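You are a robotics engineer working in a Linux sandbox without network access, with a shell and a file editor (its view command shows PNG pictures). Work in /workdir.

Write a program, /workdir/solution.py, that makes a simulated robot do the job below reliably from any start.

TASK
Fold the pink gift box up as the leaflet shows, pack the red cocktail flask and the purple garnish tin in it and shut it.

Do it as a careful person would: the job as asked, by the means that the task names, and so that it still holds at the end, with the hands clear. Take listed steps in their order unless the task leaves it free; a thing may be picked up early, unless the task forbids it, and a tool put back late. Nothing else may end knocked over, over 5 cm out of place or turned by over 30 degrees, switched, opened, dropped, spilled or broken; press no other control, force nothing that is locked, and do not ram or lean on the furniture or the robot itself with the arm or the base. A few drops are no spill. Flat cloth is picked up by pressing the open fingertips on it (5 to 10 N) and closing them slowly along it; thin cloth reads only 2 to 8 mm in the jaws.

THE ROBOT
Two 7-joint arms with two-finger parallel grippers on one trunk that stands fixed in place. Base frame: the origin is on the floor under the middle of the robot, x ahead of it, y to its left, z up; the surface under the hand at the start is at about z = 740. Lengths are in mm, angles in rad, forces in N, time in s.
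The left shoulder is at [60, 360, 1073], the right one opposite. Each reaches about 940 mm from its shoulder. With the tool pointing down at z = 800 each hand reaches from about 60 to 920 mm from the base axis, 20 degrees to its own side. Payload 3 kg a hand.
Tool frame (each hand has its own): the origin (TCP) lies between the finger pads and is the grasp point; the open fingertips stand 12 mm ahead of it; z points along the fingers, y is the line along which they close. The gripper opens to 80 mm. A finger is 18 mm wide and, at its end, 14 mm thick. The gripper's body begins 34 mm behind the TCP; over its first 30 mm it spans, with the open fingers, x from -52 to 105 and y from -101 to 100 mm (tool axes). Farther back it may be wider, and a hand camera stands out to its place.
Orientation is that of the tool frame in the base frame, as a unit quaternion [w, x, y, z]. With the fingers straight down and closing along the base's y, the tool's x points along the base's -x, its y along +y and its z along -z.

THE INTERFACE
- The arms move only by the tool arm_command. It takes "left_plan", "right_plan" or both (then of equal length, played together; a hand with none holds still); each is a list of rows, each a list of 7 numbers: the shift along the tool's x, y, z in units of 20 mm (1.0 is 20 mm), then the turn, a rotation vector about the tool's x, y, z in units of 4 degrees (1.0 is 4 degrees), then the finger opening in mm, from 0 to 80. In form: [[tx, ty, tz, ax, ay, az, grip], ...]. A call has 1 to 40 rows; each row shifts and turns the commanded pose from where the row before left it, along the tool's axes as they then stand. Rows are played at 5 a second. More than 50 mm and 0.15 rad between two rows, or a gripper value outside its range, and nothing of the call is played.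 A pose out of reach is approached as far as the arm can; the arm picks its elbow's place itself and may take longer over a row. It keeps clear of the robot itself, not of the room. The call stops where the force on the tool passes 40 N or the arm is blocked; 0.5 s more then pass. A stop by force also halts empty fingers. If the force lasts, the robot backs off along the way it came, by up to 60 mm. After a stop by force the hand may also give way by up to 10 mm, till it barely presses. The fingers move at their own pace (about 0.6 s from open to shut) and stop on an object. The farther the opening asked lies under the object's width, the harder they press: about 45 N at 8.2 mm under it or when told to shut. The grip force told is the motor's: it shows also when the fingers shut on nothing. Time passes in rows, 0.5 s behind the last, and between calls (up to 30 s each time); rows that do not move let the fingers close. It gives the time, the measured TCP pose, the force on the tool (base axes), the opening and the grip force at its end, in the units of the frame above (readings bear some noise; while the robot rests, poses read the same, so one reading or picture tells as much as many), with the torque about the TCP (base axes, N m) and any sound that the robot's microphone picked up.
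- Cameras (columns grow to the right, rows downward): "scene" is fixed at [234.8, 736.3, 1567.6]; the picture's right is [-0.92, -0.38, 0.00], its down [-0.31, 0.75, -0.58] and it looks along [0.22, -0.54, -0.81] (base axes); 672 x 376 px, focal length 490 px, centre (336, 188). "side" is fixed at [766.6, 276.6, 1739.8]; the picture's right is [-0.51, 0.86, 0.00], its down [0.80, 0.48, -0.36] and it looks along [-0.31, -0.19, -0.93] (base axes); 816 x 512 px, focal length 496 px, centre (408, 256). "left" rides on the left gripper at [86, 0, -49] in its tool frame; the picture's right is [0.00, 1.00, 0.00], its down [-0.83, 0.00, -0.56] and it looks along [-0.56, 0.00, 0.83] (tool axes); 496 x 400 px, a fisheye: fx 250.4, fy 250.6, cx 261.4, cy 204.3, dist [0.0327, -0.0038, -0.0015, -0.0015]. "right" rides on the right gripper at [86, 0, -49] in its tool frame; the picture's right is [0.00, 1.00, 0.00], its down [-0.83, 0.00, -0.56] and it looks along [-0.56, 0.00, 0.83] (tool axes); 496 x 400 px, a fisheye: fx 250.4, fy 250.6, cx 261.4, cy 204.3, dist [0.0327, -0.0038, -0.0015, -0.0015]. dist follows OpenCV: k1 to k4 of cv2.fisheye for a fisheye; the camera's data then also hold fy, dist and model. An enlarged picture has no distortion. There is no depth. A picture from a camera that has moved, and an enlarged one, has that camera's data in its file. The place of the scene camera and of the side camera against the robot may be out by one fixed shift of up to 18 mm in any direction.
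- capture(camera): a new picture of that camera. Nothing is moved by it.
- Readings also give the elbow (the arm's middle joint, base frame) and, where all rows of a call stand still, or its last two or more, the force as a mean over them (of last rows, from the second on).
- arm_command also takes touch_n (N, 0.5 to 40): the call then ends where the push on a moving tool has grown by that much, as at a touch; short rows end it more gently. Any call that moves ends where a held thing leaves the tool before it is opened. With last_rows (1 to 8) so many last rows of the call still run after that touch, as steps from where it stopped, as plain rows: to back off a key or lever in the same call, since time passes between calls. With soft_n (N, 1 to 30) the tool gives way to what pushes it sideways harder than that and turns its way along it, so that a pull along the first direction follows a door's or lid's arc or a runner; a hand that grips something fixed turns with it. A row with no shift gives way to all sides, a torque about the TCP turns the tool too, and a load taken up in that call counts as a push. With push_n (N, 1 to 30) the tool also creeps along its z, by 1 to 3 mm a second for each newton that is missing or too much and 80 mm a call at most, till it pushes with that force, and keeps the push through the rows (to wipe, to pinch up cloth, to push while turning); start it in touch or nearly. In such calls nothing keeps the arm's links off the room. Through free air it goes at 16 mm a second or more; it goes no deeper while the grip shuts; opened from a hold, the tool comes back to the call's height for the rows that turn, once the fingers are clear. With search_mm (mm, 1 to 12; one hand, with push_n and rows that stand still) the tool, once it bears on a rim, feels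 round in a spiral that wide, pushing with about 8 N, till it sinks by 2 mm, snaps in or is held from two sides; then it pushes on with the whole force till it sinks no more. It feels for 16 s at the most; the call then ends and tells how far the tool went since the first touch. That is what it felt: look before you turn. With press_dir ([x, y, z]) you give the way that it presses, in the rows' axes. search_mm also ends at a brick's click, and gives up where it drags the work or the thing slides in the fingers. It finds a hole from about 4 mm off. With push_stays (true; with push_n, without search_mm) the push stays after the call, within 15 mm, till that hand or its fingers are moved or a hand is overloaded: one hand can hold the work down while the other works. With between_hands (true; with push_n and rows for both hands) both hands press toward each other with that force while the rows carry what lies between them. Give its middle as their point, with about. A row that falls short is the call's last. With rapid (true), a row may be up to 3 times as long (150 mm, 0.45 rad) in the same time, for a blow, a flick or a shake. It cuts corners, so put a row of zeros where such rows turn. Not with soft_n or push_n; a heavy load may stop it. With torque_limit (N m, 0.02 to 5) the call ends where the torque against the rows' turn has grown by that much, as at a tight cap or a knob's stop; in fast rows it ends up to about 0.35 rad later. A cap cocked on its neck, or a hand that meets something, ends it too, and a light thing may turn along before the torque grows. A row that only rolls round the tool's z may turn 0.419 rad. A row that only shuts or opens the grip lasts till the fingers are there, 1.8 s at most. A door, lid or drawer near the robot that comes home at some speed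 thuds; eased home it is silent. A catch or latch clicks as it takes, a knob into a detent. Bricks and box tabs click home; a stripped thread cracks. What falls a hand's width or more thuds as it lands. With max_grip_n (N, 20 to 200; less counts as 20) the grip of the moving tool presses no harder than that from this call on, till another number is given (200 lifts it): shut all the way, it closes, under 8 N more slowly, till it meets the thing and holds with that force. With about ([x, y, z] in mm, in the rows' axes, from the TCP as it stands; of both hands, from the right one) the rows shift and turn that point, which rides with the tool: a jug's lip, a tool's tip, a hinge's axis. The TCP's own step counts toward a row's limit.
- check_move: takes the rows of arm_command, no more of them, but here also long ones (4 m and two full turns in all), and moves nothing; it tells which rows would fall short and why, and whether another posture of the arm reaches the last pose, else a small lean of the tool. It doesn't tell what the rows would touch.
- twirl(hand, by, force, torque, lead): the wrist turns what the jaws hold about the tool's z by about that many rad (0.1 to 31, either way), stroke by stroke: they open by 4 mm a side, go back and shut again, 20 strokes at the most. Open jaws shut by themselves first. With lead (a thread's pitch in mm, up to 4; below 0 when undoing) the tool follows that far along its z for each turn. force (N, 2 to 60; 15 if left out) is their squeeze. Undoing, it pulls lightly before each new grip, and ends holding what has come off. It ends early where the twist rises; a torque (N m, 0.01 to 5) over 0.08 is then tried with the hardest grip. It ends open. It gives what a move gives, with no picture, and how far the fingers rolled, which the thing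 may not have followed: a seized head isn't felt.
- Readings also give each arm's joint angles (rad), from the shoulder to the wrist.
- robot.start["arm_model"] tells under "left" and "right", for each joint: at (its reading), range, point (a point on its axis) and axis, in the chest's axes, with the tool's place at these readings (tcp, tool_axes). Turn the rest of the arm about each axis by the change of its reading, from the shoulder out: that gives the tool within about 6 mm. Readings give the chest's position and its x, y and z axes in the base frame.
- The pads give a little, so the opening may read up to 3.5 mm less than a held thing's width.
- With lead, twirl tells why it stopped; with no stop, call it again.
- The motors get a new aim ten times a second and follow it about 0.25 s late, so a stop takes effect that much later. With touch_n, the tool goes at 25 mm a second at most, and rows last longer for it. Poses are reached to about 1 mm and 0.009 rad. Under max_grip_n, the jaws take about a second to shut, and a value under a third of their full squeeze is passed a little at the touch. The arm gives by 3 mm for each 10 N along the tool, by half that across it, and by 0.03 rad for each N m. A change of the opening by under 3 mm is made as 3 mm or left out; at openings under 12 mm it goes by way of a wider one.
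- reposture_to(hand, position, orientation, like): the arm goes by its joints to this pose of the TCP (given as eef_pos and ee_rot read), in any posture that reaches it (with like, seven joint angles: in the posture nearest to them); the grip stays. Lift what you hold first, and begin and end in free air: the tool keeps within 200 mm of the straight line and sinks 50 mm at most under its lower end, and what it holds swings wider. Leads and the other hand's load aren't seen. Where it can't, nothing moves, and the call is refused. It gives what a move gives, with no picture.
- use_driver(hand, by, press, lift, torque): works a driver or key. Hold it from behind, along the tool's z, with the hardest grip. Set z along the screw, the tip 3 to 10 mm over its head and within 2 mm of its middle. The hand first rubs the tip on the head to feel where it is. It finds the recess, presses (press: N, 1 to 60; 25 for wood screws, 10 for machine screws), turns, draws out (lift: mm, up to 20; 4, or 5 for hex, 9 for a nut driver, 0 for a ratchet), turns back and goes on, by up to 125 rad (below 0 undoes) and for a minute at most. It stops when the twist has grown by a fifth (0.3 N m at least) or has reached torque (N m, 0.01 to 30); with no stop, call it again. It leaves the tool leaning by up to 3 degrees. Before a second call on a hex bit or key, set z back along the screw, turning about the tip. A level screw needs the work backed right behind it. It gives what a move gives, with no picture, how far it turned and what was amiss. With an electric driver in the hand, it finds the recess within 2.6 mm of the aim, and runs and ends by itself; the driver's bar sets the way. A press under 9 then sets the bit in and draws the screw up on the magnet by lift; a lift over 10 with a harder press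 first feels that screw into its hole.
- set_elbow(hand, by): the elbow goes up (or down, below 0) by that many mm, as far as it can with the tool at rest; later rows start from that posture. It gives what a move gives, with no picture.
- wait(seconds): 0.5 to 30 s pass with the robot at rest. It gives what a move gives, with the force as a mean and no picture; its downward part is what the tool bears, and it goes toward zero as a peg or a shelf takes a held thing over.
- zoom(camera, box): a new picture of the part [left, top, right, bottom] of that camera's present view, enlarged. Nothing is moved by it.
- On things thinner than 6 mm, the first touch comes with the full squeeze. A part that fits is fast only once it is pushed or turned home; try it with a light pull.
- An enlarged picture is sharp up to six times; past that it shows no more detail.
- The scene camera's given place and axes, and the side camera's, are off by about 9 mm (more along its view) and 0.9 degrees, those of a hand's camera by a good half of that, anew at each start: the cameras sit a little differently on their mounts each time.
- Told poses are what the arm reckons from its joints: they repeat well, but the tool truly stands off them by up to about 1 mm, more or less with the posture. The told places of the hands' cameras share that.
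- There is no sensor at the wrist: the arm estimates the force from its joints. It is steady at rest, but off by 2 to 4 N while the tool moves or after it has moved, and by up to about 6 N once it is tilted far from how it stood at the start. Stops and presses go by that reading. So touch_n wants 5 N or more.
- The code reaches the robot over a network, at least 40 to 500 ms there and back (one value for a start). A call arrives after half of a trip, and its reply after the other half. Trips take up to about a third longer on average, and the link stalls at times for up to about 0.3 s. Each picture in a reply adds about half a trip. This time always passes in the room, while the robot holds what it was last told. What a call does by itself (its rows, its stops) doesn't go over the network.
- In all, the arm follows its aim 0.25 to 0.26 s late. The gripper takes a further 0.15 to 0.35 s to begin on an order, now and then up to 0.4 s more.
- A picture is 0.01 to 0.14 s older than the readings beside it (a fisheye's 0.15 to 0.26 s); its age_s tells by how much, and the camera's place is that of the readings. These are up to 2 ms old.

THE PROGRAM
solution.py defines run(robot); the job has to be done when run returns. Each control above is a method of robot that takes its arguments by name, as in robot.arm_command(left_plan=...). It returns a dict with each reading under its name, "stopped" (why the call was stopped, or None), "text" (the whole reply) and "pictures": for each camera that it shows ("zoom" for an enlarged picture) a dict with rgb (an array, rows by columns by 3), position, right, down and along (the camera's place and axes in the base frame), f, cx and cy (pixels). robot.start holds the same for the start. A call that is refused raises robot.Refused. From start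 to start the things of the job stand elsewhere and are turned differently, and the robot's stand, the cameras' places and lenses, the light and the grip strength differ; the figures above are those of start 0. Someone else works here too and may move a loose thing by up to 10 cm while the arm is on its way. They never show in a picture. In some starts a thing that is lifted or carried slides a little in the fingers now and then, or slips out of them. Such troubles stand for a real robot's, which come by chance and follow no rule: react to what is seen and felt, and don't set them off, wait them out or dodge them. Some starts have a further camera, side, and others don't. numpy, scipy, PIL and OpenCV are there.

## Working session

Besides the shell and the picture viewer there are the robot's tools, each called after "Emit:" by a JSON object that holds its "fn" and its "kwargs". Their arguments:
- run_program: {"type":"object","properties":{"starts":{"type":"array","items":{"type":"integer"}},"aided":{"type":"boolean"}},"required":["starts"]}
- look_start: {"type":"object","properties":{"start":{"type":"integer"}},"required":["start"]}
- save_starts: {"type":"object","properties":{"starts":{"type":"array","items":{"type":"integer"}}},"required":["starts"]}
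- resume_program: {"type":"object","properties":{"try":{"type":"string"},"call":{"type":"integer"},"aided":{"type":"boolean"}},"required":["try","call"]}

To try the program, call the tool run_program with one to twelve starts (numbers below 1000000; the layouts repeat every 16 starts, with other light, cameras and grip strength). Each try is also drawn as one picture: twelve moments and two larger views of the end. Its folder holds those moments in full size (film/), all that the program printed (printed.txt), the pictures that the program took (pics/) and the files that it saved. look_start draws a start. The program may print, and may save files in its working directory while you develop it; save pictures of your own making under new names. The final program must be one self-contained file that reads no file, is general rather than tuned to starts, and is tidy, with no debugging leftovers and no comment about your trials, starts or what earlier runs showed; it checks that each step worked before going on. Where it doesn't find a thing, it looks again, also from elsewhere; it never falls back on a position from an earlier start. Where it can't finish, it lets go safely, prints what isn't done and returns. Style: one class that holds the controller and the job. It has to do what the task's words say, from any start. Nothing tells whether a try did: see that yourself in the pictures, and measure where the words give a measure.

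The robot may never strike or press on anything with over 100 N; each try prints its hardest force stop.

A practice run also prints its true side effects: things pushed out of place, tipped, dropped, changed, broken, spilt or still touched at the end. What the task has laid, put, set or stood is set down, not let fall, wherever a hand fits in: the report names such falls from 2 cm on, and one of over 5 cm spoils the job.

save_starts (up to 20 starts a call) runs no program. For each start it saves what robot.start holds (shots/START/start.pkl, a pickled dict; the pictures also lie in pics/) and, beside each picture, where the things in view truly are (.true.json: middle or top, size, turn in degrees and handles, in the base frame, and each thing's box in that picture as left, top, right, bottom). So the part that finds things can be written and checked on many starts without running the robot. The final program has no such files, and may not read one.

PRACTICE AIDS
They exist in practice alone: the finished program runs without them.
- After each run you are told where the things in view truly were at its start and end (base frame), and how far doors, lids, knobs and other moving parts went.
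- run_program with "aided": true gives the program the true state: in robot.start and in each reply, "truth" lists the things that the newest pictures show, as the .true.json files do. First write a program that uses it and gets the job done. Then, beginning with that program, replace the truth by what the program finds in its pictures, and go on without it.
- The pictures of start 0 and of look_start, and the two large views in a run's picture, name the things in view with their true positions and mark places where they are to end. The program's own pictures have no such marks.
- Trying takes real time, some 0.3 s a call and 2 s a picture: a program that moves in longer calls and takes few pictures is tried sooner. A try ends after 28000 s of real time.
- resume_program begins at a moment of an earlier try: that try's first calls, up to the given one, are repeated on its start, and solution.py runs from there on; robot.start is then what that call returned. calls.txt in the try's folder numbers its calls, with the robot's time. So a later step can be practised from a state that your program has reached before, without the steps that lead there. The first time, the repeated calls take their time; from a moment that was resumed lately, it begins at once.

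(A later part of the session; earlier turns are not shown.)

```bash
cd /workdir && sed -n 420,800p solution.py
```

```text
            _, score, _, (column, row) = cv2.minMaxLoc(cv2.matchTemplate(votes, stamp, cv2.TM_CCORR))
            found.append((score, yaw, AREA[0][0] + row * CELL, AREA[1][0] + column * CELL))
        first = max(found)
        opposite = max(f for f in found if abs((f[1] - first[1]) % 360 - 180) < 30)
        trials = [self.slide(views, {**state, 'x': x, 'y': y, 'yaw': yaw}) for _, yaw, x, y in (first, opposite)]
        return max(trials, key=lambda trial: self.agreement(views, trial))

    # ------------------------------------------------------------ table, flask and tin

    def find_table(self, views):
        """Where the table's near edge (x) and its right end (y) are."""
        rise_x = rise_y = 0
        for view in views:
            orange = self.plan_view(view, 'orange')
            known = (self.plan_view(view, 'usable') > 0.99) & (self.plan_view(view, 'pink') < 0.1)
            rise_x = rise_x + (orange[2:] - orange[:-2]) * (known[2:] & known[:-2])
            rise_y = rise_y + (orange[:, 2:] - orange[:, :-2]) * (known[:, 2:] & known[:, :-2])
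        x, y = (np.arange(*span, CELL)[1:-1] for span in AREA)
        row = np.argmax(rise_x.sum(1) * (x < self.state['x']))
        column = np.argmax(rise_y[row:row + 80].sum(0) * (y < self.state['y'] - 150))
        return x[row], y[column]

    def patches(self, view, name):
        """Middle, size and heading of each patch on the table that has the colour of the flask or the tin."""
        colour = self.plan_view(view, name, THING_HEIGHT / 2, FINE_CELL)
        for level in (0.5, 0.8, 1.1):       # pink card in shadow is nearly as red as the flask
            patch = cv2.morphologyEx((colour > level).astype(np.uint8), cv2.MORPH_CLOSE, np.ones((7, 7), np.uint8))
            for contour in cv2.findContours(patch, cv2.RETR_LIST, cv2.CHAIN_APPROX_SIMPLE)[0]:
                if cv2.contourArea(contour, True) < 0:      # an outer edge, not that of a hole
                    corners = contour[:, 0, ::-1] * FINE_CELL + [AREA[0][0], AREA[1][0]]
                    middle, size, heading = cv2.minAreaRect(corners.astype(np.float32))
                    yield np.array(middle, float), np.sort(size) + FINE_CELL, heading + 90 * (size[1] > size[0])

    def find_thing(self, views, name):
        """Middle and heading of the flask's or the tin's body, or None if no view shows it.

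        The flask has a white label, and it heads toward its golden cap.
        """
        def along(key, distances):
            sites = [[*(middle + distance * unit(heading)), TABLE + THING_HEIGHT] for distance in distances]
            return read(view[key], self.project(view, np.array(sites))).mean()
        best, found = 30.0, None
        cap = THINGS[name][1] / 2 + np.array([7, 11, 15])
        for view in views:
            eye = self.camera(view)[0]
            for middle, size, heading in self.patches(view, name):
                smear = np.linalg.norm(middle - eye[:2]) * THING_HEIGHT / (eye[2] - TABLE)
                excess = size - THINGS[name]
                doubt = np.abs(excess - np.clip(excess, 0, smear)).sum() * 1.5 + smear / 2
                if (doubt < best and np.linalg.norm(middle - SHOULDER['right']) < REACH + 170
                        and (name == 'tin' or along('flask', range(-15, 16, 5)) < 0.25)):
                    best, found = doubt, (middle, heading + 180 * (along('yellow', -cap) > along('yellow', cap)))
        return found

    # ------------------------------------------------------------ arms

    def call(self, control, **arguments):
        """Use one of the robot's controls and keep its readings."""
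        try:
            reply = getattr(self.robot, control)(**arguments)
        except self.robot.Refused as refusal:
            raise RuntimeError(f'the robot refused: {refusal}') from refusal
        if 'left_eef_pos' in reply:
            self.reading = reply
            self.clicks += sum(line.count('click') for line in reply['text'].splitlines() if line.startswith('heard'))
        return reply

    def pose(self, hand):
        """Measured place and turn of a tool."""
        w, x, y, z = self.reading[hand + '_ee_rot']
        return np.array(self.reading[hand + '_eef_pos'], float), Rotation.from_quat([x, y, z, w]).as_matrix()

    def force(self, hand):
        return np.array(self.reading.get(hand + '_mean force', self.reading[hand + '_ft_force']))

    def width(self, hand):
        return self.reading[hand + '_gripper_width']

    def tip_height(self, hand):
        """How far the lowest edge of a hand's fingertips is above the table."""
        place, axes = self.pose(hand)
        reach = np.abs(axes[2, :2]) @ [PAD_HALF, (self.width(hand) + PAD_THICK) / 2]
        return place[2] + TIP * axes[2, 2] - reach - TABLE

    def rows(self, hand, way, step, turn, gradual=False):
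        """Rows that take a hand along a way of (place, turn) or (place, turn, opening).

        The fingers move at the start of each leg or, if gradual, in steps along it.
        """
        (place, axes), opening, rows = self.aim[hand], self.opening[hand], []
        for goal, goal_axes, *change in way:
            before, opening = opening, change[0] if change else opening
            spin = Rotation.from_matrix(axes.T @ goal_axes).as_rotvec()
            count = max(1, int(np.ceil(max(np.linalg.norm(goal - place) / step, np.linalg.norm(spin) / turn))))
            for left in range(count)[::-1]:
                lag = gradual * 4 * int((before - opening) * left / count / 4)
                rows.append([*(axes.T @ (goal - place) / count / 20), *(np.degrees(spin) / count / 4), opening + lag])
                axes = axes @ Rotation.from_rotvec(spin / count).as_matrix()
            place, axes = goal, goal_axes
        return [[float(value) for value in row] for row in rows], opening

    def play(self, ways, step=40.0, turn=0.14, rest=0, gradual=False, **options):
        """Move hands along their ways together, then rest for some rows; raises if they are stopped."""
        plans = {}
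        for hand, way in ways.items():
            plans[hand], self.opening[hand] = self.rows(hand, way, step, turn, gradual)
            self.aim[hand] = way[-1][:2] if way else self.aim[hand]
        length = max(map(len, plans.values())) + rest
        for hand, plan in plans.items():
            plan += [[0.0] * 6 + [float(self.opening[hand])]] * (length - len(plan))
        for first in range(0, length, 40):
            try:
                reply = self.call('arm_command', **options,
                                  **{hand + '_plan': plan[first:first + 40] for hand, plan in plans.items()})
                if reply['stopped']:    # both hands start anew from where they are
                    self.aim = {hand: self.pose(hand) for hand in HANDS}
                if reply['stopped'] or 'out of reach' in reply['text']:
                    raise RuntimeError(reply['stopped'] or 'a pose is out of reach')
            except RuntimeError:
                self.aim.update({hand: self.pose(hand) for hand in ways})
                raise

    def move(self, hand, way, **options):
        self.play({hand: way}, **options)

    def grip(self, hand, opening):
        """Open or shut the fingers; gives how far apart they end."""
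        self.opening[hand] = opening
        self.move(hand, [], rest=2)
        return self.width(hand)

    def dwell(self, seconds):
        self.call('wait', seconds=seconds)

    def feasible(self, *legs):
        """Whether the arms can follow these (hand, way) legs, one hand after the other."""
        for step, turn in ((50, 0.15), (100, 0.3), (250, 0.7), (1000, 1.5)):
            parts = [self.rows(hand, way, step, turn)[0] for hand, way in legs]
            if sum(map(len, parts)) <= 40:
                break
        plans = {hand + '_plan': [row if other == hand else [0.0] * 6 + [float(self.opening[hand])]
                                  for (other, _), rows in zip(legs, parts) for row in rows]
                 for hand, _ in legs}
        return not any('short' in key for key in self.call('check_move', **plans))

    @staticmethod
    def heading(hand, axes):
        """Where a hand's camera points round the vertical, counted within the range of its wrist."""
        low = -55 if hand == 'left' else 55
        return (np.degrees(np.arctan2(axes[1, 0] + axes[0, 1], axes[0, 0] - axes[1, 1])) - low) % 360 + low

    def routes(self, hand, goal, opening, lowest=130.0):
        """Ways to a pose over the top of the box: straight, then by the hand's own side."""
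        top = max(TABLE + lowest, self.outline(self.state)[:, 2].max() + 60)
        own = self.axes[:, 0] * (1 if hand == 'left' else -1)

        def raised(pose, extra=0.0):
            return np.array([*pose[0][:2], max(pose[0][2], top + extra)]), pose[1]

        def aside(pose):
            return pose[0] + own * max(0, 200 - own @ (pose[0] - self.at(0, 0, 0))), pose[1]

        def across(start, end):
            first, last = self.heading(hand, start[1]), self.heading(hand, end[1])
            halfway = [((start[0] + end[0]) / 2, upright((first + last) / 2))] if abs(first - last) > 100 else []
            return [(*pose, opening) for pose in halfway + [end]]
        for extra in (0, 80):
            start, end = raised(self.aim[hand], extra), raised(goal, extra)
            yield [start, *across(start, end), goal]
            yield [start, aside(start), *across(aside(start), aside(end)), end, goal]

    def straighten(self, hand):
        """Bring an elbow, which wanders as the arm moves, back to where it keeps the arm clear of the other one."""
        joints, place = np.array(self.reading[hand + '_joint angles']), self.pose(hand)[0]
        twist = joints[2] - ELBOW_OUT[hand]
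        if np.linalg.norm(place - PARK[hand]) < 20 and hand in self.home and abs(twist) > 0.6:
            like = self.home[hand]
        else:
            like = joints + np.clip(twist, -0.5, 0.5) * np.array([np.cos(joints[1]), 0, -1, 0, 0, 0, 0])
        free = place[2] > TABLE + 90 and np.linalg.norm(place - self.pose(OTHER[hand])[0]) > 200
        if free and abs(twist) > 0.15:
            with suppress(RuntimeError):
                self.call('reposture_to', hand=hand, position=place.tolist(),
                          orientation=list(self.reading[hand + '_ee_rot']), like=like.tolist())
            self.aim[hand] = self.pose(hand)

    def travel(self, hand, goal, opening=80.0, **options):
        """Go to a pose in free air by the first route that is open; a twisted arm goes by its place of rest."""
        twisted = abs(self.reading[hand + '_joint angles'][2]) > 1.1 and self.width(hand) < self.opening[hand] + 5
        if twisted and goal[0] is not PARK[hand]:
            with suppress(RuntimeError):
                self.park(hand)
        self.straighten(hand)
        for way in self.routes(hand, goal, opening, **options):
            if self.feasible((hand, way)):
                self.move(hand, way, rest=2)
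                self.aim[hand] = self.pose(hand)
                return
        raise RuntimeError(f'the {hand} hand finds no way')

    def rise(self, hand, height):
        """Take the load off a hand and lift it straight up."""
        place, axes = self.pose(hand)[0], self.aim[hand][1]
        self.move(hand, [(place, axes), (place + UP * height, axes)])

    def let_go(self, hand, opening=36.0, back=35.0, up=60.0):
        """Open the fingers, draw them back along themselves and lift the hand away."""
        self.move(hand, [(self.pose(hand)[0], self.aim[hand][1])])
        self.grip(hand, max(opening, self.opening[hand]))
        place, axes = self.aim[hand]
        place = place - axes[:, 2] * back
        outward = self.axes[:, 0] * -(axes[:, 2] @ self.axes[:, 0])     # the way it leans, from the other hand
        self.move(hand, [(place, axes), (place + (UP + 2 * outward) * up, axes)])

    def release(self):
        """The holding hand lets the card go."""
        hand, self.holder = self.holder, None
        if hand and self.pinching:
            self.let_go(hand)
            if self.state['inner'] < 80:    # only the locked front keeps the wall from springing back
                self.state[self.side(1)] = min(self.state[self.side(1)], 76.0)
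        elif hand:
            self.rise(hand, 90)

    def park(self, *hands):
        """Take hands up to their places of rest."""
        for hand in hands or sorted(HANDS, key=lambda name: -self.aim[name][0][2]):
            if np.linalg.norm(self.aim[hand][0] - PARK[hand]) > 20:
                self.travel(hand, (PARK[hand], DOWN))
                self.home.setdefault(hand, np.array(self.reading[hand + '_joint angles']))

    # ------------------------------------------------------------ poses at the box

    @property
    def facing(self):
        """1 while the front of the box points to the robot's left, else -1."""
        return 1 if unit(self.state['yaw'])[1] >= 0 else -1

    @property
    def axes(self):
        """The box's axes, turned so that u points to the robot's left and v toward it."""
        return rot(UP, self.state['yaw'] + 90 * (1 - self.facing))

    def at(self, u, v, z):
        return np.array([self.state['x'], self.state['y'], TABLE]) + self.axes @ np.array([u, v, z], float)

    def side(self, sv):
        """Name of the near (1) or the far (-1) side wall."""
        return part('side', sv * self.facing)

    def tool(self, point, azimuth, lean_u=0.0, lean_v=0.0, spot=(0, 0, TIP)):
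        """The pose that puts a spot of the tool on a point of the box.

        The camera points along the azimuth (0 is +u); the wrist leans toward +u and +v.
        """
        axes = self.axes @ rot((1, 0, 0), -lean_v) @ rot((0, 1, 0), lean_u) @ upright(azimuth)
        return self.at(*point) - axes @ np.array(spot, float), axes

    def on_tips(self, point, azimuth, lean):
        """The pose whose lowest edge of the fingertips is at a point."""
        slope = self.tool(point, azimuth, lean)[1][2, 0]
        return self.tool(point, azimuth, lean, spot=(-PAD_HALF * np.sign(round(slope, 2)), 0, TIP))

    def along_u(self, u, z, lean, offset, v=0.0):
        """The pose with the fingers closing along u and this offset from between their tips at (u, z)."""
        sign = np.sign(self.tool((0, 0, 0), 90, lean)[1][:, 1] @ self.axes[:, 0])
        return self.tool((u, v, z), 90, lean, spot=(0, sign * offset, TIP))

    def astride(self, u, azimuth, angle, radius, lean=0.0):
        """The pose astride the near side wall when that stands at an angle."""
        v, z = np.array([SIDE_V, CREASE_Z]) + radius * unit(angle)
        return self.tool((u, v, z), azimuth, lean, 90 - angle, (0, 0, 0))

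    @staticmethod
    def swung(pose, centre, axis, degrees):
        """A pose turned about an axis through a centre."""
        turn = rot(axis, degrees)
        return centre + turn @ (pose[0] - centre), turn @ pose[1]

    # ------------------------------------------------------------ looking

    def capture(self, hand):
        return self.make_view(hand, self.call('capture', camera=hand)['pictures'][hand])

    def fit(self, views, state, panels=()):
        """Fit the box's pose and folds to views; gives the state, or None if they do not bear it out."""
        spread = {'x': 8.0, 'y': 8.0, 'yaw': 3.0}
        spread.update({name: 2.0 for name in PANELS if state[name] > 10})
        for last in (False, True):
            fitted = self.scan(views, self.refine(views, state, spread, (14, 9, 5))[0], panels)
            fitted, _, count, share = self.refine(views, fitted, {**spread, **dict.fromkeys(panels, 5.0)}, (5, 3, 3))
            if count >= 40 and share >= 0.66:
                return fitted
            if not last:
                state = self.slide(views, state)
        return None

    def observe(self, hand, *panels):
        """Measure the box, above all these panels, from where a hand is; gives how far it had moved."""
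        state = self.fit([self.capture(hand)], self.state, panels)
        if state is None:
            raise RuntimeError('the box does not look as it should')
        moved = np.hypot(state['x'] - self.state['x'], state['y'] - self.state['y'])
        moved += 2 * abs(state['yaw'] - self.state['yaw'])
        self.state = state
        return moved

    def viewpoint(self, hand, end=False):
        """The pose at a hand's own end of the box from which it sees the work."""
        if hand == 'left':
            return self.tool((210, 20, 140), 0)
        if self.state['back'] > 8:
            return self.tool((-200, 70, 260), 90)
        return self.tool((-390, 40, 140), 135) if end else self.tool((-200, 20, 140), 180)

    def look(self, hand, *panels, end=False):
        """Take a hand to its viewpoint, the other one out of its way, and measure the box."""
        viewpoint, other = self.viewpoint(hand, end), OTHER[hand]
        if other != self.holder and np.linalg.norm(viewpoint[0] - self.aim[other][0]) < 150:
            self.travel(other, self.viewpoint(other))
        if np.linalg.norm(viewpoint[0] - self.aim[hand][0]) > 15:
            self.travel(hand, viewpoint)
        self.observe(hand, *panels)

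    def approach(self, hand, goal, opening):
        """Travel to a pose over the box and make sure that the box is still there."""
        self.travel(hand, goal, opening)
        if self.observe(hand) > 25:
            raise RuntimeError('the box has been moved')

    def overviews(self):
        """Pairs of pictures of the table from above, each from other places."""
        self.park()
        for shift in ((0, 0, 0), (120, -120, 40), (60, 120, 40), (-70, 0, 80)):
            self.play({hand: [(LOOKOUT[hand] + shift, DOWN)] for hand in HANDS}, rest=2)
            yield [self.capture(hand) for hand in HANDS]

    def find_box(self, *panels):
        """Find the box again from above, wherever it is."""
        for views in self.overviews():
            state = self.fit(views, self.state, panels) or self.fit(views, self.search_table(views, self.state), panels)
            if state:
                self.state = state
                return
        raise RuntimeError('the box is not to be seen')

    def find(self, name, hand='right'):
        """Find the flask or the tin, first from where a hand is."""
        found = self.find_thing([self.capture(hand)], name)
        if not found:
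            found = next(filter(None, (self.find_thing(views, name) for views in self.overviews())), None)
        if not found:
            raise RuntimeError(f'the {name} is not to be seen')
        moved = np.linalg.norm(found[0] - self.things[name][0]) if name in self.things else np.inf
        self.things[name] = found
        return moved

    # ------------------------------------------------------------ holding and moving the box

    def press(self, hand, spot, azimuth, lean, opening, level=2.8):
        """Press the fingertips on the card with about 25 N and leave them there."""
        def above(height):
            return self.on_tips((*spot, level + height), azimuth, lean)
        self.approach(hand, above(70), opening)
        self.move(hand, [above(5.2)], rest=1)
        unloaded = self.force(hand)[2]
        self.move(hand, [above(-0.3)], step=1.4)
        self.holder, self.pinching = hand, False
        place, axes = self.aim[hand]
        homeward = np.array([*(SHOULDER[hand] - place[:2]), 0])
        downward = 0.28 * homeward / np.linalg.norm(homeward) - UP   # a loaded arm slides outward
        depth = 6.0
        for _ in range(3):
            self.move(hand, [(place + downward * depth, axes)], step=1.2, rest=1)
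            missing = 25 - (self.force(hand)[2] - unloaded)
            if missing < 3:
                return
            depth += min(8, missing / 2)
        if missing > 12:
            raise RuntimeError('the fingers press on nothing')
```

```bash
cd /workdir && sed -n 800,1230p solution.py
```

```text
    def pinch_side(self, hand, u, azimuth, radius=47.0, lean=0.0):
        """Take the near side wall between the fingers; gives the angle at which the tool stands."""
        def goal(back):
            angle = min(self.state[self.side(1)], 90.0)
            tilt = max(angle, 56.0)     # any flatter, and the hand would meet the table
            axes = self.astride(u, azimuth, tilt, radius, lean)[1]
            return self.astride(u, azimuth, (2 * angle + tilt) / 3, radius, lean)[0] - axes[:, 2] * back, axes
        self.approach(hand, goal(60), 36)
        self.move(hand, [goal(35), goal(0)], rest=1)
        self.holder, self.pinching = hand, True
        if not 1.2 < self.grip(hand, 0) < 5:
            raise RuntimeError('the fingers missed the side wall')
        return np.clip(self.state[self.side(1)], 56, 90)

    def swing_side(self, hand, u, azimuth, first, last, radius=47.0, lean=0.0):
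        """Turn the near side wall, held in the fingers, about its crease."""
        angles = np.linspace(first, last, int(abs(last - first) / 6) + 2)[1:]
        self.move(hand, [self.astride(u, azimuth, a, radius, lean) for a in angles], rest=1)
        self.state[self.side(1)] = last

    def clamp(self, hand):
        """One hand holds the near side wall upright and down; the other is ready at its end."""
        if self.holder == hand and self.pinching:
            return
        self.release()
        self.look(OTHER[hand], self.side(1))
        u, azimuth, lean = (48, 0, 30) if hand == 'left' else (-56, 180, -20)
        tilt = self.pinch_side(hand, u, azimuth, 42, lean)
        self.swing_side(hand, u, azimuth, tilt, 90, 42, lean)
        self.swing_side(hand, u, azimuth, 90, 90, 38, lean)
        self.observe(OTHER[hand])

    def carry(self, hand, centre, goal, degrees, step=15.0):
        """Turn the held box about a point of it while that point goes to a goal."""
        start, way = self.aim[hand], []
        for share in np.linspace(0, 1, 9 + int(abs(degrees) / 8))[1:]:
            place, axes = self.swung(start, centre, UP, degrees * share)
            way.append((place + (goal - centre) * share, axes))
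        if not self.feasible((hand, way)):
            raise RuntimeError('the box cannot be taken there')
        x, y, _ = goal + rot(UP, degrees) @ (self.at(0, 0, 0) - centre)
        self.move(hand, way, step=step, turn=0.07, rest=1)
        self.state.update(x=x, y=y, yaw=(self.state['yaw'] + degrees) % 360)

    def square_up(self, shift=0.0):
        """Slide the box by its near side wall to the place where both arms can work on it."""
        def askew():
            return 180 - 90 * self.facing - self.state['yaw'] % 360
        goal = np.array([*self.station, TABLE]) + [0, shift, 0]
        for _ in range(3):
            if np.all(np.abs(goal - self.at(0, 0, 0)) < [11, 13, 1]) and abs(askew()) < 4:
                return
            self.release()
            angle = max(self.state[self.side(1)], 56)
            holds = [('right', -55, 180, 0), ('right', -60, 180, -15)]
            holds.insert(0 if angle > 66 else 2, ('left', 0, 0, 0))
            first = self.tries % 2 if self.state['back'] < 8 else 0     # a raised lid is in the right hand's way
            for hand, u, azimuth, lean in holds[first:] + holds[:first]:
                self.park(OTHER[hand])
                over, pinch = (self.astride(u, azimuth, angle, radius, lean) for radius in (107, 47))
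                place, axes = self.swung(pinch, self.at(0, 0, 0), UP, askew())
                way = next(self.routes(hand, over, 36)) + [pinch, (place + goal - self.at(0, 0, 0), axes)]
                if self.feasible((hand, way)):
                    break
            else:
                raise RuntimeError('neither hand can bring the box to its place')
            self.pinch_side(hand, u, azimuth, lean=lean)
            self.carry(hand, self.at(0, 0, 0), goal, askew())
            self.release()
            self.look(hand, self.side(1))
        raise RuntimeError('the box does not come to its place')

    def turn_round(self):
        """Lift the blank by a side wall and turn it so that its lid lies to the right."""
        self.square_up()
        self.release()
        self.park('right')
        tilt = self.pinch_side('left', 60, 0)
        self.swing_side('left', 60, 0, tilt, tilt - 5)
        middle = self.at(60, 0, 0)
        clear = np.array([self.edge + 40, middle[1], TABLE + 35])    # of what stands farther back
        down = np.array([self.edge + 88, self.station[1] - 60, TABLE])
        stops = [middle, middle + UP * 35, clear, clear, down + UP * 35, down + UP]
        askew = 270 - self.state['yaw']
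        for start, goal, degrees in zip(stops, stops[1:], (0, askew, 180, 0, 0)):
            self.carry('left', start, goal, degrees)
        self.release()
        self.look('left', self.side(1), self.side(-1))

    # ------------------------------------------------------------ folding

    def fold(self, hand, name, crease, out, along, azimuth, length, opening, top, seconds, spread=None):
        """Fold a panel of the held card up to the top angle and keep it there for some seconds.

        The crease is given by a point, the way out from it and the way along it.
        With spread, the fingers open wide and move that far back along the panel.
        """
        crease, out, along = (self.axes @ [*vector, 0.0] for vector in (crease, out, along))
        level = self.tool((0, 0, 0), azimuth)[1]
        half = (opening + PAD_THICK) / 2
        corner = np.array([-PAD_HALF * np.sign(level[:, 0] @ out), half * np.sign(level[:, 1] @ along), TIP])

        def finger(which, distance, height, roll=0.0, lead=0.0):
            """Pose with a fingertip that far out; roll lifts finger 1, and lead puts it ahead."""
            axes = rot(np.cross(out, along), lead) @ rot(np.cross(along, UP), roll) @ level
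            tip = self.at(0, 0, height) + crease + out * distance + along * half * which
            return tip - axes @ (corner * [1, which, 1]), axes

        def bent(angle):
            share = 0.0 if spread is None else ramp(angle, 55, 95)
            wider = (80 - opening) * share
            if angle >= 90:
                distance, height = (length - 10) * unit(angle) + CARD_HALF * unit(angle - 90) + [0, CREASE_Z]
            else:
                distance = length * unit(angle)[0] + CARD_HALF
                height = np.interp(angle, (49, 90), (0.62 * length, length - 10 + CREASE_Z))
            place, axes = finger(-1, distance, height)
            return place - along * ((spread or 0) * share + wider / 2), axes, opening + wider

        angle = self.state[name]
        if angle < 20:
            self.prise(hand, finger, length, opening)
        else:
            distance, height = length * unit(angle)
            self.travel(hand, finger(-1, max(distance, 0) + 8, min(0.57 * length, height - 10)), opening)
        first = max(56, min(angle, top))
        self.move(hand, [bent(a) for a in np.linspace(first, top, int((top - first) / 6) + 2)], step=10, rest=1)
        self.dwell(seconds)
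        place, axes, _ = bent(min(top, 90))
        place = place + out * (8 + length * max(0, unit(0.52 * top)[0]))
        self.move(hand, [bent(a) for a in np.arange(top, 95, -15)] + [(place, axes), (place + UP * 60, axes)], step=14)
        self.state[name] = 0.56 * top

    def prise(self, hand, finger, length, opening):
        """Lift the edge of a flat panel by friction with one finger and slip the other under it."""
        bite, lift, lead = 5.5 + self.tries, 7.0, 3.0
        outside = length + 5
        self.travel(hand, finger(1, outside, 6, -1, lead), opening)
        self.move(hand, [finger(1, outside, z, -1, lead) for z in (6, -2.5)], step=1.3)
        floor = self.tip_height(hand)
        if floor < -1.3:        # the panel juts out over the table's edge
            x, y, _ = self.aim[hand][0]
            floor = -1.0 if max(self.edge - x, self.table_end - y) > 28 else 0.5 + 0.4 * self.tries
        self.move(hand, [finger(1, r, floor + 0.3, -1, lead) for r in np.linspace(outside, length - bite, 12)])
        roll = np.degrees(np.arcsin((lift - 1) / (opening + PAD_THICK)))
        inner = np.sqrt(length ** 2 - lift ** 2) - bite
        way = [finger(1, length - bite, floor + lift / 2, (roll - 1) / 2, lead),
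               finger(1, inner, floor + lift, roll, lead), finger(1, inner, floor + lift, roll),
               finger(-1, inner, floor + 1.5, roll, -lead)]
        for angle in range(17, 50, 8):
            cos, sin = unit(angle)
            fade = (49 - angle) / 40
            way.append(finger(-1, (length - bite) * cos, min(0.62 * length, length * sin - lift + 1),
                              roll * fade, -lead * fade))
        self.move(hand, way)

    def first_holds(self):
        """Ways to hold the flat blank that leave its near side to the other hand, the best first."""
        for hold_u, hold_v, lean, work_u in ((-45, -25, -35, 30), (-30, -52, -35, 20), (-60, -25, -45, 20)):
            for holder, sign in (('right', 1), ('left', -1)):
                hold = (hold_u * sign, hold_v), 90 - 90 * sign, lean * sign
                over, down = (self.on_tips((*hold[0], z), *hold[1:]) for z in (120, -5))
                work = [self.tool((work_u * sign, v, z), 90) for v, z in ((150, 130), (143, 0), (115, 28), (88, 38))]
                if self.feasible((holder, next(self.routes(holder, over, 80)) + [down]), (OTHER[holder], work)):
                    yield holder, hold, work_u * sign, sign

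    def raise_near_side(self):
        self.release()
        self.park()
        choice = next(self.first_holds(), None)
        if not choice:
            raise RuntimeError('the blank is out of reach')
        holder, hold, u, sign = choice
        self.press(holder, *hold, 80)
        self.look(OTHER[holder])
        self.fold(OTHER[holder], self.side(1), (u, SIDE_V), (0, 1), (sign, 0), 90, WALL, 60, 84, 4)
        self.look(OTHER[holder], self.side(1))

    def raise_far_side(self):
        self.release()
        self.square_up()
        self.look('left')
        self.press('right', (-40, 50), 180, -20, 16)
        self.observe('left')
        self.fold('left', self.side(-1), (38, -SIDE_V), (0, -1), (-1, 0), 90, WALL, 40, 85, 2)
        self.look('left', self.side(-1))

    def set_sides(self):
        """Bend both side walls far inward, so that they stay nearly upright."""
        self.release()
        self.square_up()
        self.look('left')
        tilt = self.pinch_side('right', -40, 180)
        self.swing_side('right', -40, 180, tilt, 127)
        self.dwell(8)
        self.swing_side('right', -40, 180, 127, 78)
        self.release()
        self.clamp('right')
        self.observe('left', self.side(-1))
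        self.fold('left', self.side(-1), (45, -SIDE_V), (0, -1), (1, 0), 90, WALL, 0, 135, 8)
        self.look('left', self.side(-1))
        self.release()
        self.look('right', self.side(1))

    def fold_ear(self, name, su, sv):
        """Sweep an ear round into the box with the closed fingers."""
        hand = 'left' if su > 0 else 'right'
        if self.holder != OTHER[hand]:
            self.square_up()
            self.clamp(OTHER[hand])
        height = 23 if sv > 0 else 15
        cos, sin = unit(self.state[self.side(sv)])
        crease = np.array([EAR_U * su, sv * (SIDE_V + height * cos / sin), height])

        def behind(angle, gap=0.0):
            ahead, outward = (np.array([*(unit(a) * [su, -sv]), 0]) for a in (angle, angle - 90))
            rest = (90 - angle) * (sv < 0)
            azimuth = 90 - su * (90 + rest)
            x, y, _ = np.abs(self.tool(crease, azimuth)[1].T @ self.axes @ outward)
            offset = CARD_HALF + gap + PAD_HALF * x + 19 * y
            point = crease + 40 * ahead + offset * outward
            cramped = max(0, CRAMPED - np.linalg.norm(self.at(*point)[:2] - SHOULDER[hand]))
            aside = su * 9 * ramp(angle, 70, 130) * (sv > 0)    # from the holding hand
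            return self.tool(point, azimuth, aside, sv * max(0, rest) / 15 - cramped / 3.6)
        self.travel(hand, behind(0, 10 + (WALL + 1 - height) * max(0, cos)), 0)
        self.move(hand, [behind(a) for a in np.linspace(0, 142, 19)], turn=0.145, rest=1)
        self.dwell(7)
        self.move(hand, [behind(a) for a in np.linspace(142, 90, 5)] + [behind(90, 20)])
        self.state[name] = 82.0
        self.look(hand, name)

    def raise_front(self):
        """Tip the box, slip a finger under the front strip and stand the front wall up."""
        self.clamp('right')
        held = self.aim['right']
        tipped = [self.swung((held[0] + UP * 4, held[1]), self.at(-79, 0, 0), self.axes[:, 1], -angle)
                  for angle in np.linspace(0, 14, 5)]
        self.travel('left', self.along_u(225, 20, 42, 40))
        self.move('right', tipped, rest=1)
        self.move('left', [self.along_u(160, 20, 42, 40)], step=15, rest=1)
        self.move('right', tipped[::-1] + [held], rest=1)
        arc = (25, 80, 42), (37, 78, 40), (50, 76, 34), (62, 74, 26), (75, 72, 16), (88, 72, 8), (94, 72, 6)
        self.move('left', [self.along_u(*(radius * unit(angle) + [END_U, CREASE_Z]), lean, 40)
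                           for angle, radius, lean in arc], rest=1)
        self.dwell(5)
        self.move('left', [self.along_u(*pose, 40) for pose in ((100, 76, 6), (150, 85, 10), (190, 130, 20))])
        self.state['front'] = 50.0
        self.look('left', 'front')

    def on_strip(self, rim, inner, radius, lean, gap=None):
        """Pose with one finger on the inner wall; given a gap, the other one closes in behind the front wall."""
        hinge = np.array([END_U, WALL + CREASE_Z]) + RIM * unit(90 + rim)
        normal, closing = unit(rim + inner), unit(-lean)
        point = hinge + radius * unit(90 + rim + inner) + CARD_HALF * normal
        point += PAD_THICK * closing * (normal @ closing > 0)
        opening = 55.0 if gap is None else float(([83 + gap, 55] - point) @ closing)
        return *self.along_u(*point, lean, -opening / 2), opening

    @staticmethod
    def insist(action, *arguments, **options):
        """Go on with a move that is stopped as the card gives way between the fingers."""
        for _ in range(3):
            with suppress(RuntimeError):
                return action(*arguments, **options)
        return action(*arguments, **options)

    def squeeze(self, pose, step=4.0):
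        self.insist(self.move, 'left', [pose], step=step, rest=3, gradual=True)

    def bend_rim(self):
        """Bend the strip over the front ears. Pushed close to its creases, it gives at the lower one first."""
        way = [self.along_u(u, z, 20, -27.5 - PAD_THICK) for u, z in ((178, 60), (150, 66), (120, 74), (95, 75))]
        self.travel('left', way[0], 55)
        self.move('left', way[1:] + [self.on_strip(0, 0, 14, 20)], step=12)
        self.state.update(rim=50.0, inner=10.0)
        folds = (15, 14, 20), (30, 14, 20), (45, 14, 16), (60, 13, 5), (75, 12, -6), (88, 11, -14)
        self.move('left', [self.on_strip(rim, 10, *rest) for rim, *rest in folds], step=3, turn=0.07, rest=10)
        folds = (72, 10, 18, 0), (68, 10, 22, 20), (68, 12, 38, 20)
        self.move('left', [self.on_strip(*fold) for fold in folds], step=5, turn=0.1, rest=1)
        # drawing back eases the front wall off the ears, which would else stand under the strip
        folds = (68, 12, 31, 20), (75, 14, 29, 20), (85, 17, 30, 20)
        self.move('left', [self.on_strip(*fold) for fold in folds], step=4, rest=1)

    def catch_strip(self):
        """Stand the front wall up again and bring a finger over the strip, which is bent already."""
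        way = [self.along_u(u, z, lean, 40) for u, z, lean in ((150, 36, 32), (112, 38, 34), (87, 46, 42))]
        self.travel('left', way[0])
        self.move('left', way[1:], step=8, rest=1)
        self.squeeze((*self.along_u(87, 46, 42, 28), 56.0), 2)

    def lock_tabs(self):
        """Squeeze the inner wall against the front wall and press it down until its tabs click."""
        for fold in ((92, 23, 38, 16, 3), (92, 38, 41, 12, 1), (92, 53, 42, 7, 0)):
            self.squeeze(self.on_strip(*fold))
        self.state.update(rim=55.0, inner=45.0)
        self.holder = None
        self.insist(self.let_go, 'right')
        self.insist(self.travel, 'right', self.viewpoint('right'))
        for firmness in (2, 5, 8):      # leaning inward, the fingers lift the tabs as they drag over the base
            self.squeeze(self.on_strip(95, 62, 45, -16, 0))
            for radius, lean, gap in ((44, -16, -firmness), (43, -6, -firmness), (42, 0, -2)):
                self.squeeze(self.on_strip(70, 110, radius, lean, gap), 2)
            if self.width('left') < 12:
                self.squeeze(self.along_u(78.1, 1, 0, 0), 2)    # the palm presses the tabs into their slots
            if self.clicks:     # free of the fingers, the inner wall can sink the rest of the way
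                self.insist(self.grip, 'left', 40)
                self.rise('left', 3)
                self.squeeze(self.along_u(77, 0, 0, 0), 2)
                walls = [part(kind, sv) for kind in ('side', 'front ear') for sv in (1, -1)]
                self.state.update(dict.fromkeys([*STRIP, *walls], 90.0))
                return
        raise RuntimeError('the tabs do not click')

    def roll_front(self):
        """Roll the inner wall over the front ears and lock it."""
        self.clamp('right')
        self.clicks = 0
        try:
            if self.state['rim'] + self.state['inner'] < 65:
                self.bend_rim()
            else:
                self.catch_strip()
            self.lock_tabs()
        except RuntimeError:
            self.opening['left'] = 80.0     # or the strip, springing back, would cling to the fingers
            raise
        self.rise('left', 100)
        self.look('left', 'front')

    def crease_wing(self, sv):
        """Bend a wing of the lid so far that it stays upright."""
        name = part('wing', sv)
        self.release()
        self.square_up()
        self.look('right', end=True)
        self.press('left', (-178, -45 * sv), 180, 35, 0)
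        self.observe('right')
        detour = [self.tool((-370, -121, 140), 90)] if sv < 0 else []     # round the left arm
        self.move('right', detour, rest=1)
        self.fold('right', name, (-226, sv * WING_V), (0, sv), (1, 0), 90, WING, 24, 158, 16, 26)
        self.move('right', detour, rest=1)
        self.release()
        self.look('right', part('wing', 1), part('wing', -1), end=True)

    def crease_flap(self):
        self.release()
        self.look('right', end=True)
        self.press('left', (-178, 0), 180, 35, 60)
        self.observe('right')
        self.fold('right', 'flap', (FLAP_U, 0), (-1, 0), (0, 1), 180, FLAP, 50, 90, 3)
        self.release()
        self.look('right', 'flap', end=True)

    def raise_back(self):
        """Take the flap between the fingers and, with the lid kept taut, swing the back wall upright."""
        def holding(angle, lean, taut=0.0, radius=24.0):
            crease = np.array([-END_U, CREASE_Z]) + (WALL + LID + taut) * unit(180 - angle)
            return self.along_u(*(crease + radius * unit(90 - lean)), lean, 0, v=-44)
        self.square_up()
        self.clamp('left')
        start = self.state['back']
        lean = max(-20, start + self.state['flap'] - 90)
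        self.travel('right', holding(start, lean, radius=64), 60)
        self.move('right', [holding(start, lean)], step=15, rest=1)
        if not 1.2 < self.grip('right', 0) < 5:
            raise RuntimeError('the fingers missed the flap')
        self.move('right', [holding(*pose, 4) for pose in np.linspace((start, lean), (96, 0), 14)], step=13, rest=1)
        self.dwell(14)
        self.move('right', [holding(*pose, 1) for pose in np.linspace((96, 0), (46, 46), 8)], step=25, rest=1)
        self.dwell(3)       # this bends the flap in again
        self.move('right', [holding(*pose, 1) for pose in np.linspace((46, 46), (44, 8), 4)], step=25, rest=1)
        self.state.update(back=44.0, flap=52.0)
        self.let_go('right', 50, 45, 10)
        self.look('right', 'back', 'flap')

    # ------------------------------------------------------------ shutting

    def lid_slope(self):
        """How far the lid stands open."""
        return 180 - self.state['back'] - self.state['lid']

    def on_lid(self, slope, rear=None, lean=25.0):
        """Pose with one finger on the lid at this slope and, if given, the other one at u = rear."""
        closing, normal = unit(lean), unit(90 + slope)
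        hinge = np.array([-81.0, WALL + CREASE_Z]) + CARD_HALF * normal
        if rear is None:
            point = hinge + 138 * unit(slope) - (80 + PAD_THICK) * closing
        else:
            point = rear, hinge[1] + max(-(rear - hinge[0] + span * closing[0]) * normal[0] / normal[1]
                                         - span * closing[1] for span in (80, 80 + PAD_THICK))
        return self.along_u(*point, -lean, -40)

    def bring_lid_over(self):
        """Push the lid up from behind and over the box, while the left hand holds the box."""
        def behind(slope, opening):
            bent = (rest - slope) * (0.08 if lid < 15 else 0.45)    # a crease that was bent before gives more
            hinge = np.array([-END_U, CREASE_Z]) + WALL * unit(max(90, slope + lid + bent))
            lean = -np.clip(slope - flap - 42, 25, 68)              # so that the flap stays clear of the palm
            if slope > 98:
                point = hinge + (LID + CARD_HALF) * unit(slope) - 12 * unit(79 - lean)
            else:
                point = hinge + 138 * unit(slope) + CARD_HALF * unit(90 + slope)
            return *self.along_u(*point, lean, opening / 2 + PAD_THICK), opening
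        self.square_up()
        self.clamp('left')
        self.observe('right', 'back', 'lid', 'flap')
        lid, flap, rest = self.state['lid'], self.state['flap'], self.lid_slope()
        way = [behind(slope, 80 * (1 - ramp(slope, 84, 98)))
               for slope in np.linspace(rest + 8, 68, int((rest - 60) / 6) + 2)]
        place, axes, opening = way[0]
        self.travel('right', (place - axes[:, 2] * 70, axes), opening, lowest=280)
        self.move('right', way, step=12, rest=1)
        self.state.update(back=90.0, lid=22.0)
        self.holder = None
        place, axes = self.pose('left')[0], self.aim['left'][1]
        self.move('left', [(place, axes)])
        self.grip('left', 30)
        self.move('left', [(place - axes[:, 2] * 35, axes), (*self.tool((220, 20, 130), 0, 25), 80)])

    def lower_lid(self):
        """Bring the lid down, wings inside, until its flap is just above the front wall."""
        if self.lid_slope() > 62:
            self.bring_lid_over()
        else:
            self.travel('left', self.tool((220, 20, 130), 0, 25))
            self.travel('right', self.on_lid(max(self.lid_slope() + 10, 30), -97))
        slopes = [a for a in (55, 50, 45, 38, 30, 24) if a < max(self.lid_slope() + 10, 30)]
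        self.move('right', [self.on_lid(a, -97) for a in slopes], step=8, rest=1)
        self.move('right', [self.on_lid(20, rear, 27.5) for rear in (-92, -82.9)], step=4, rest=1)
        self.state.update(back=90.0, lid=69.0)
```

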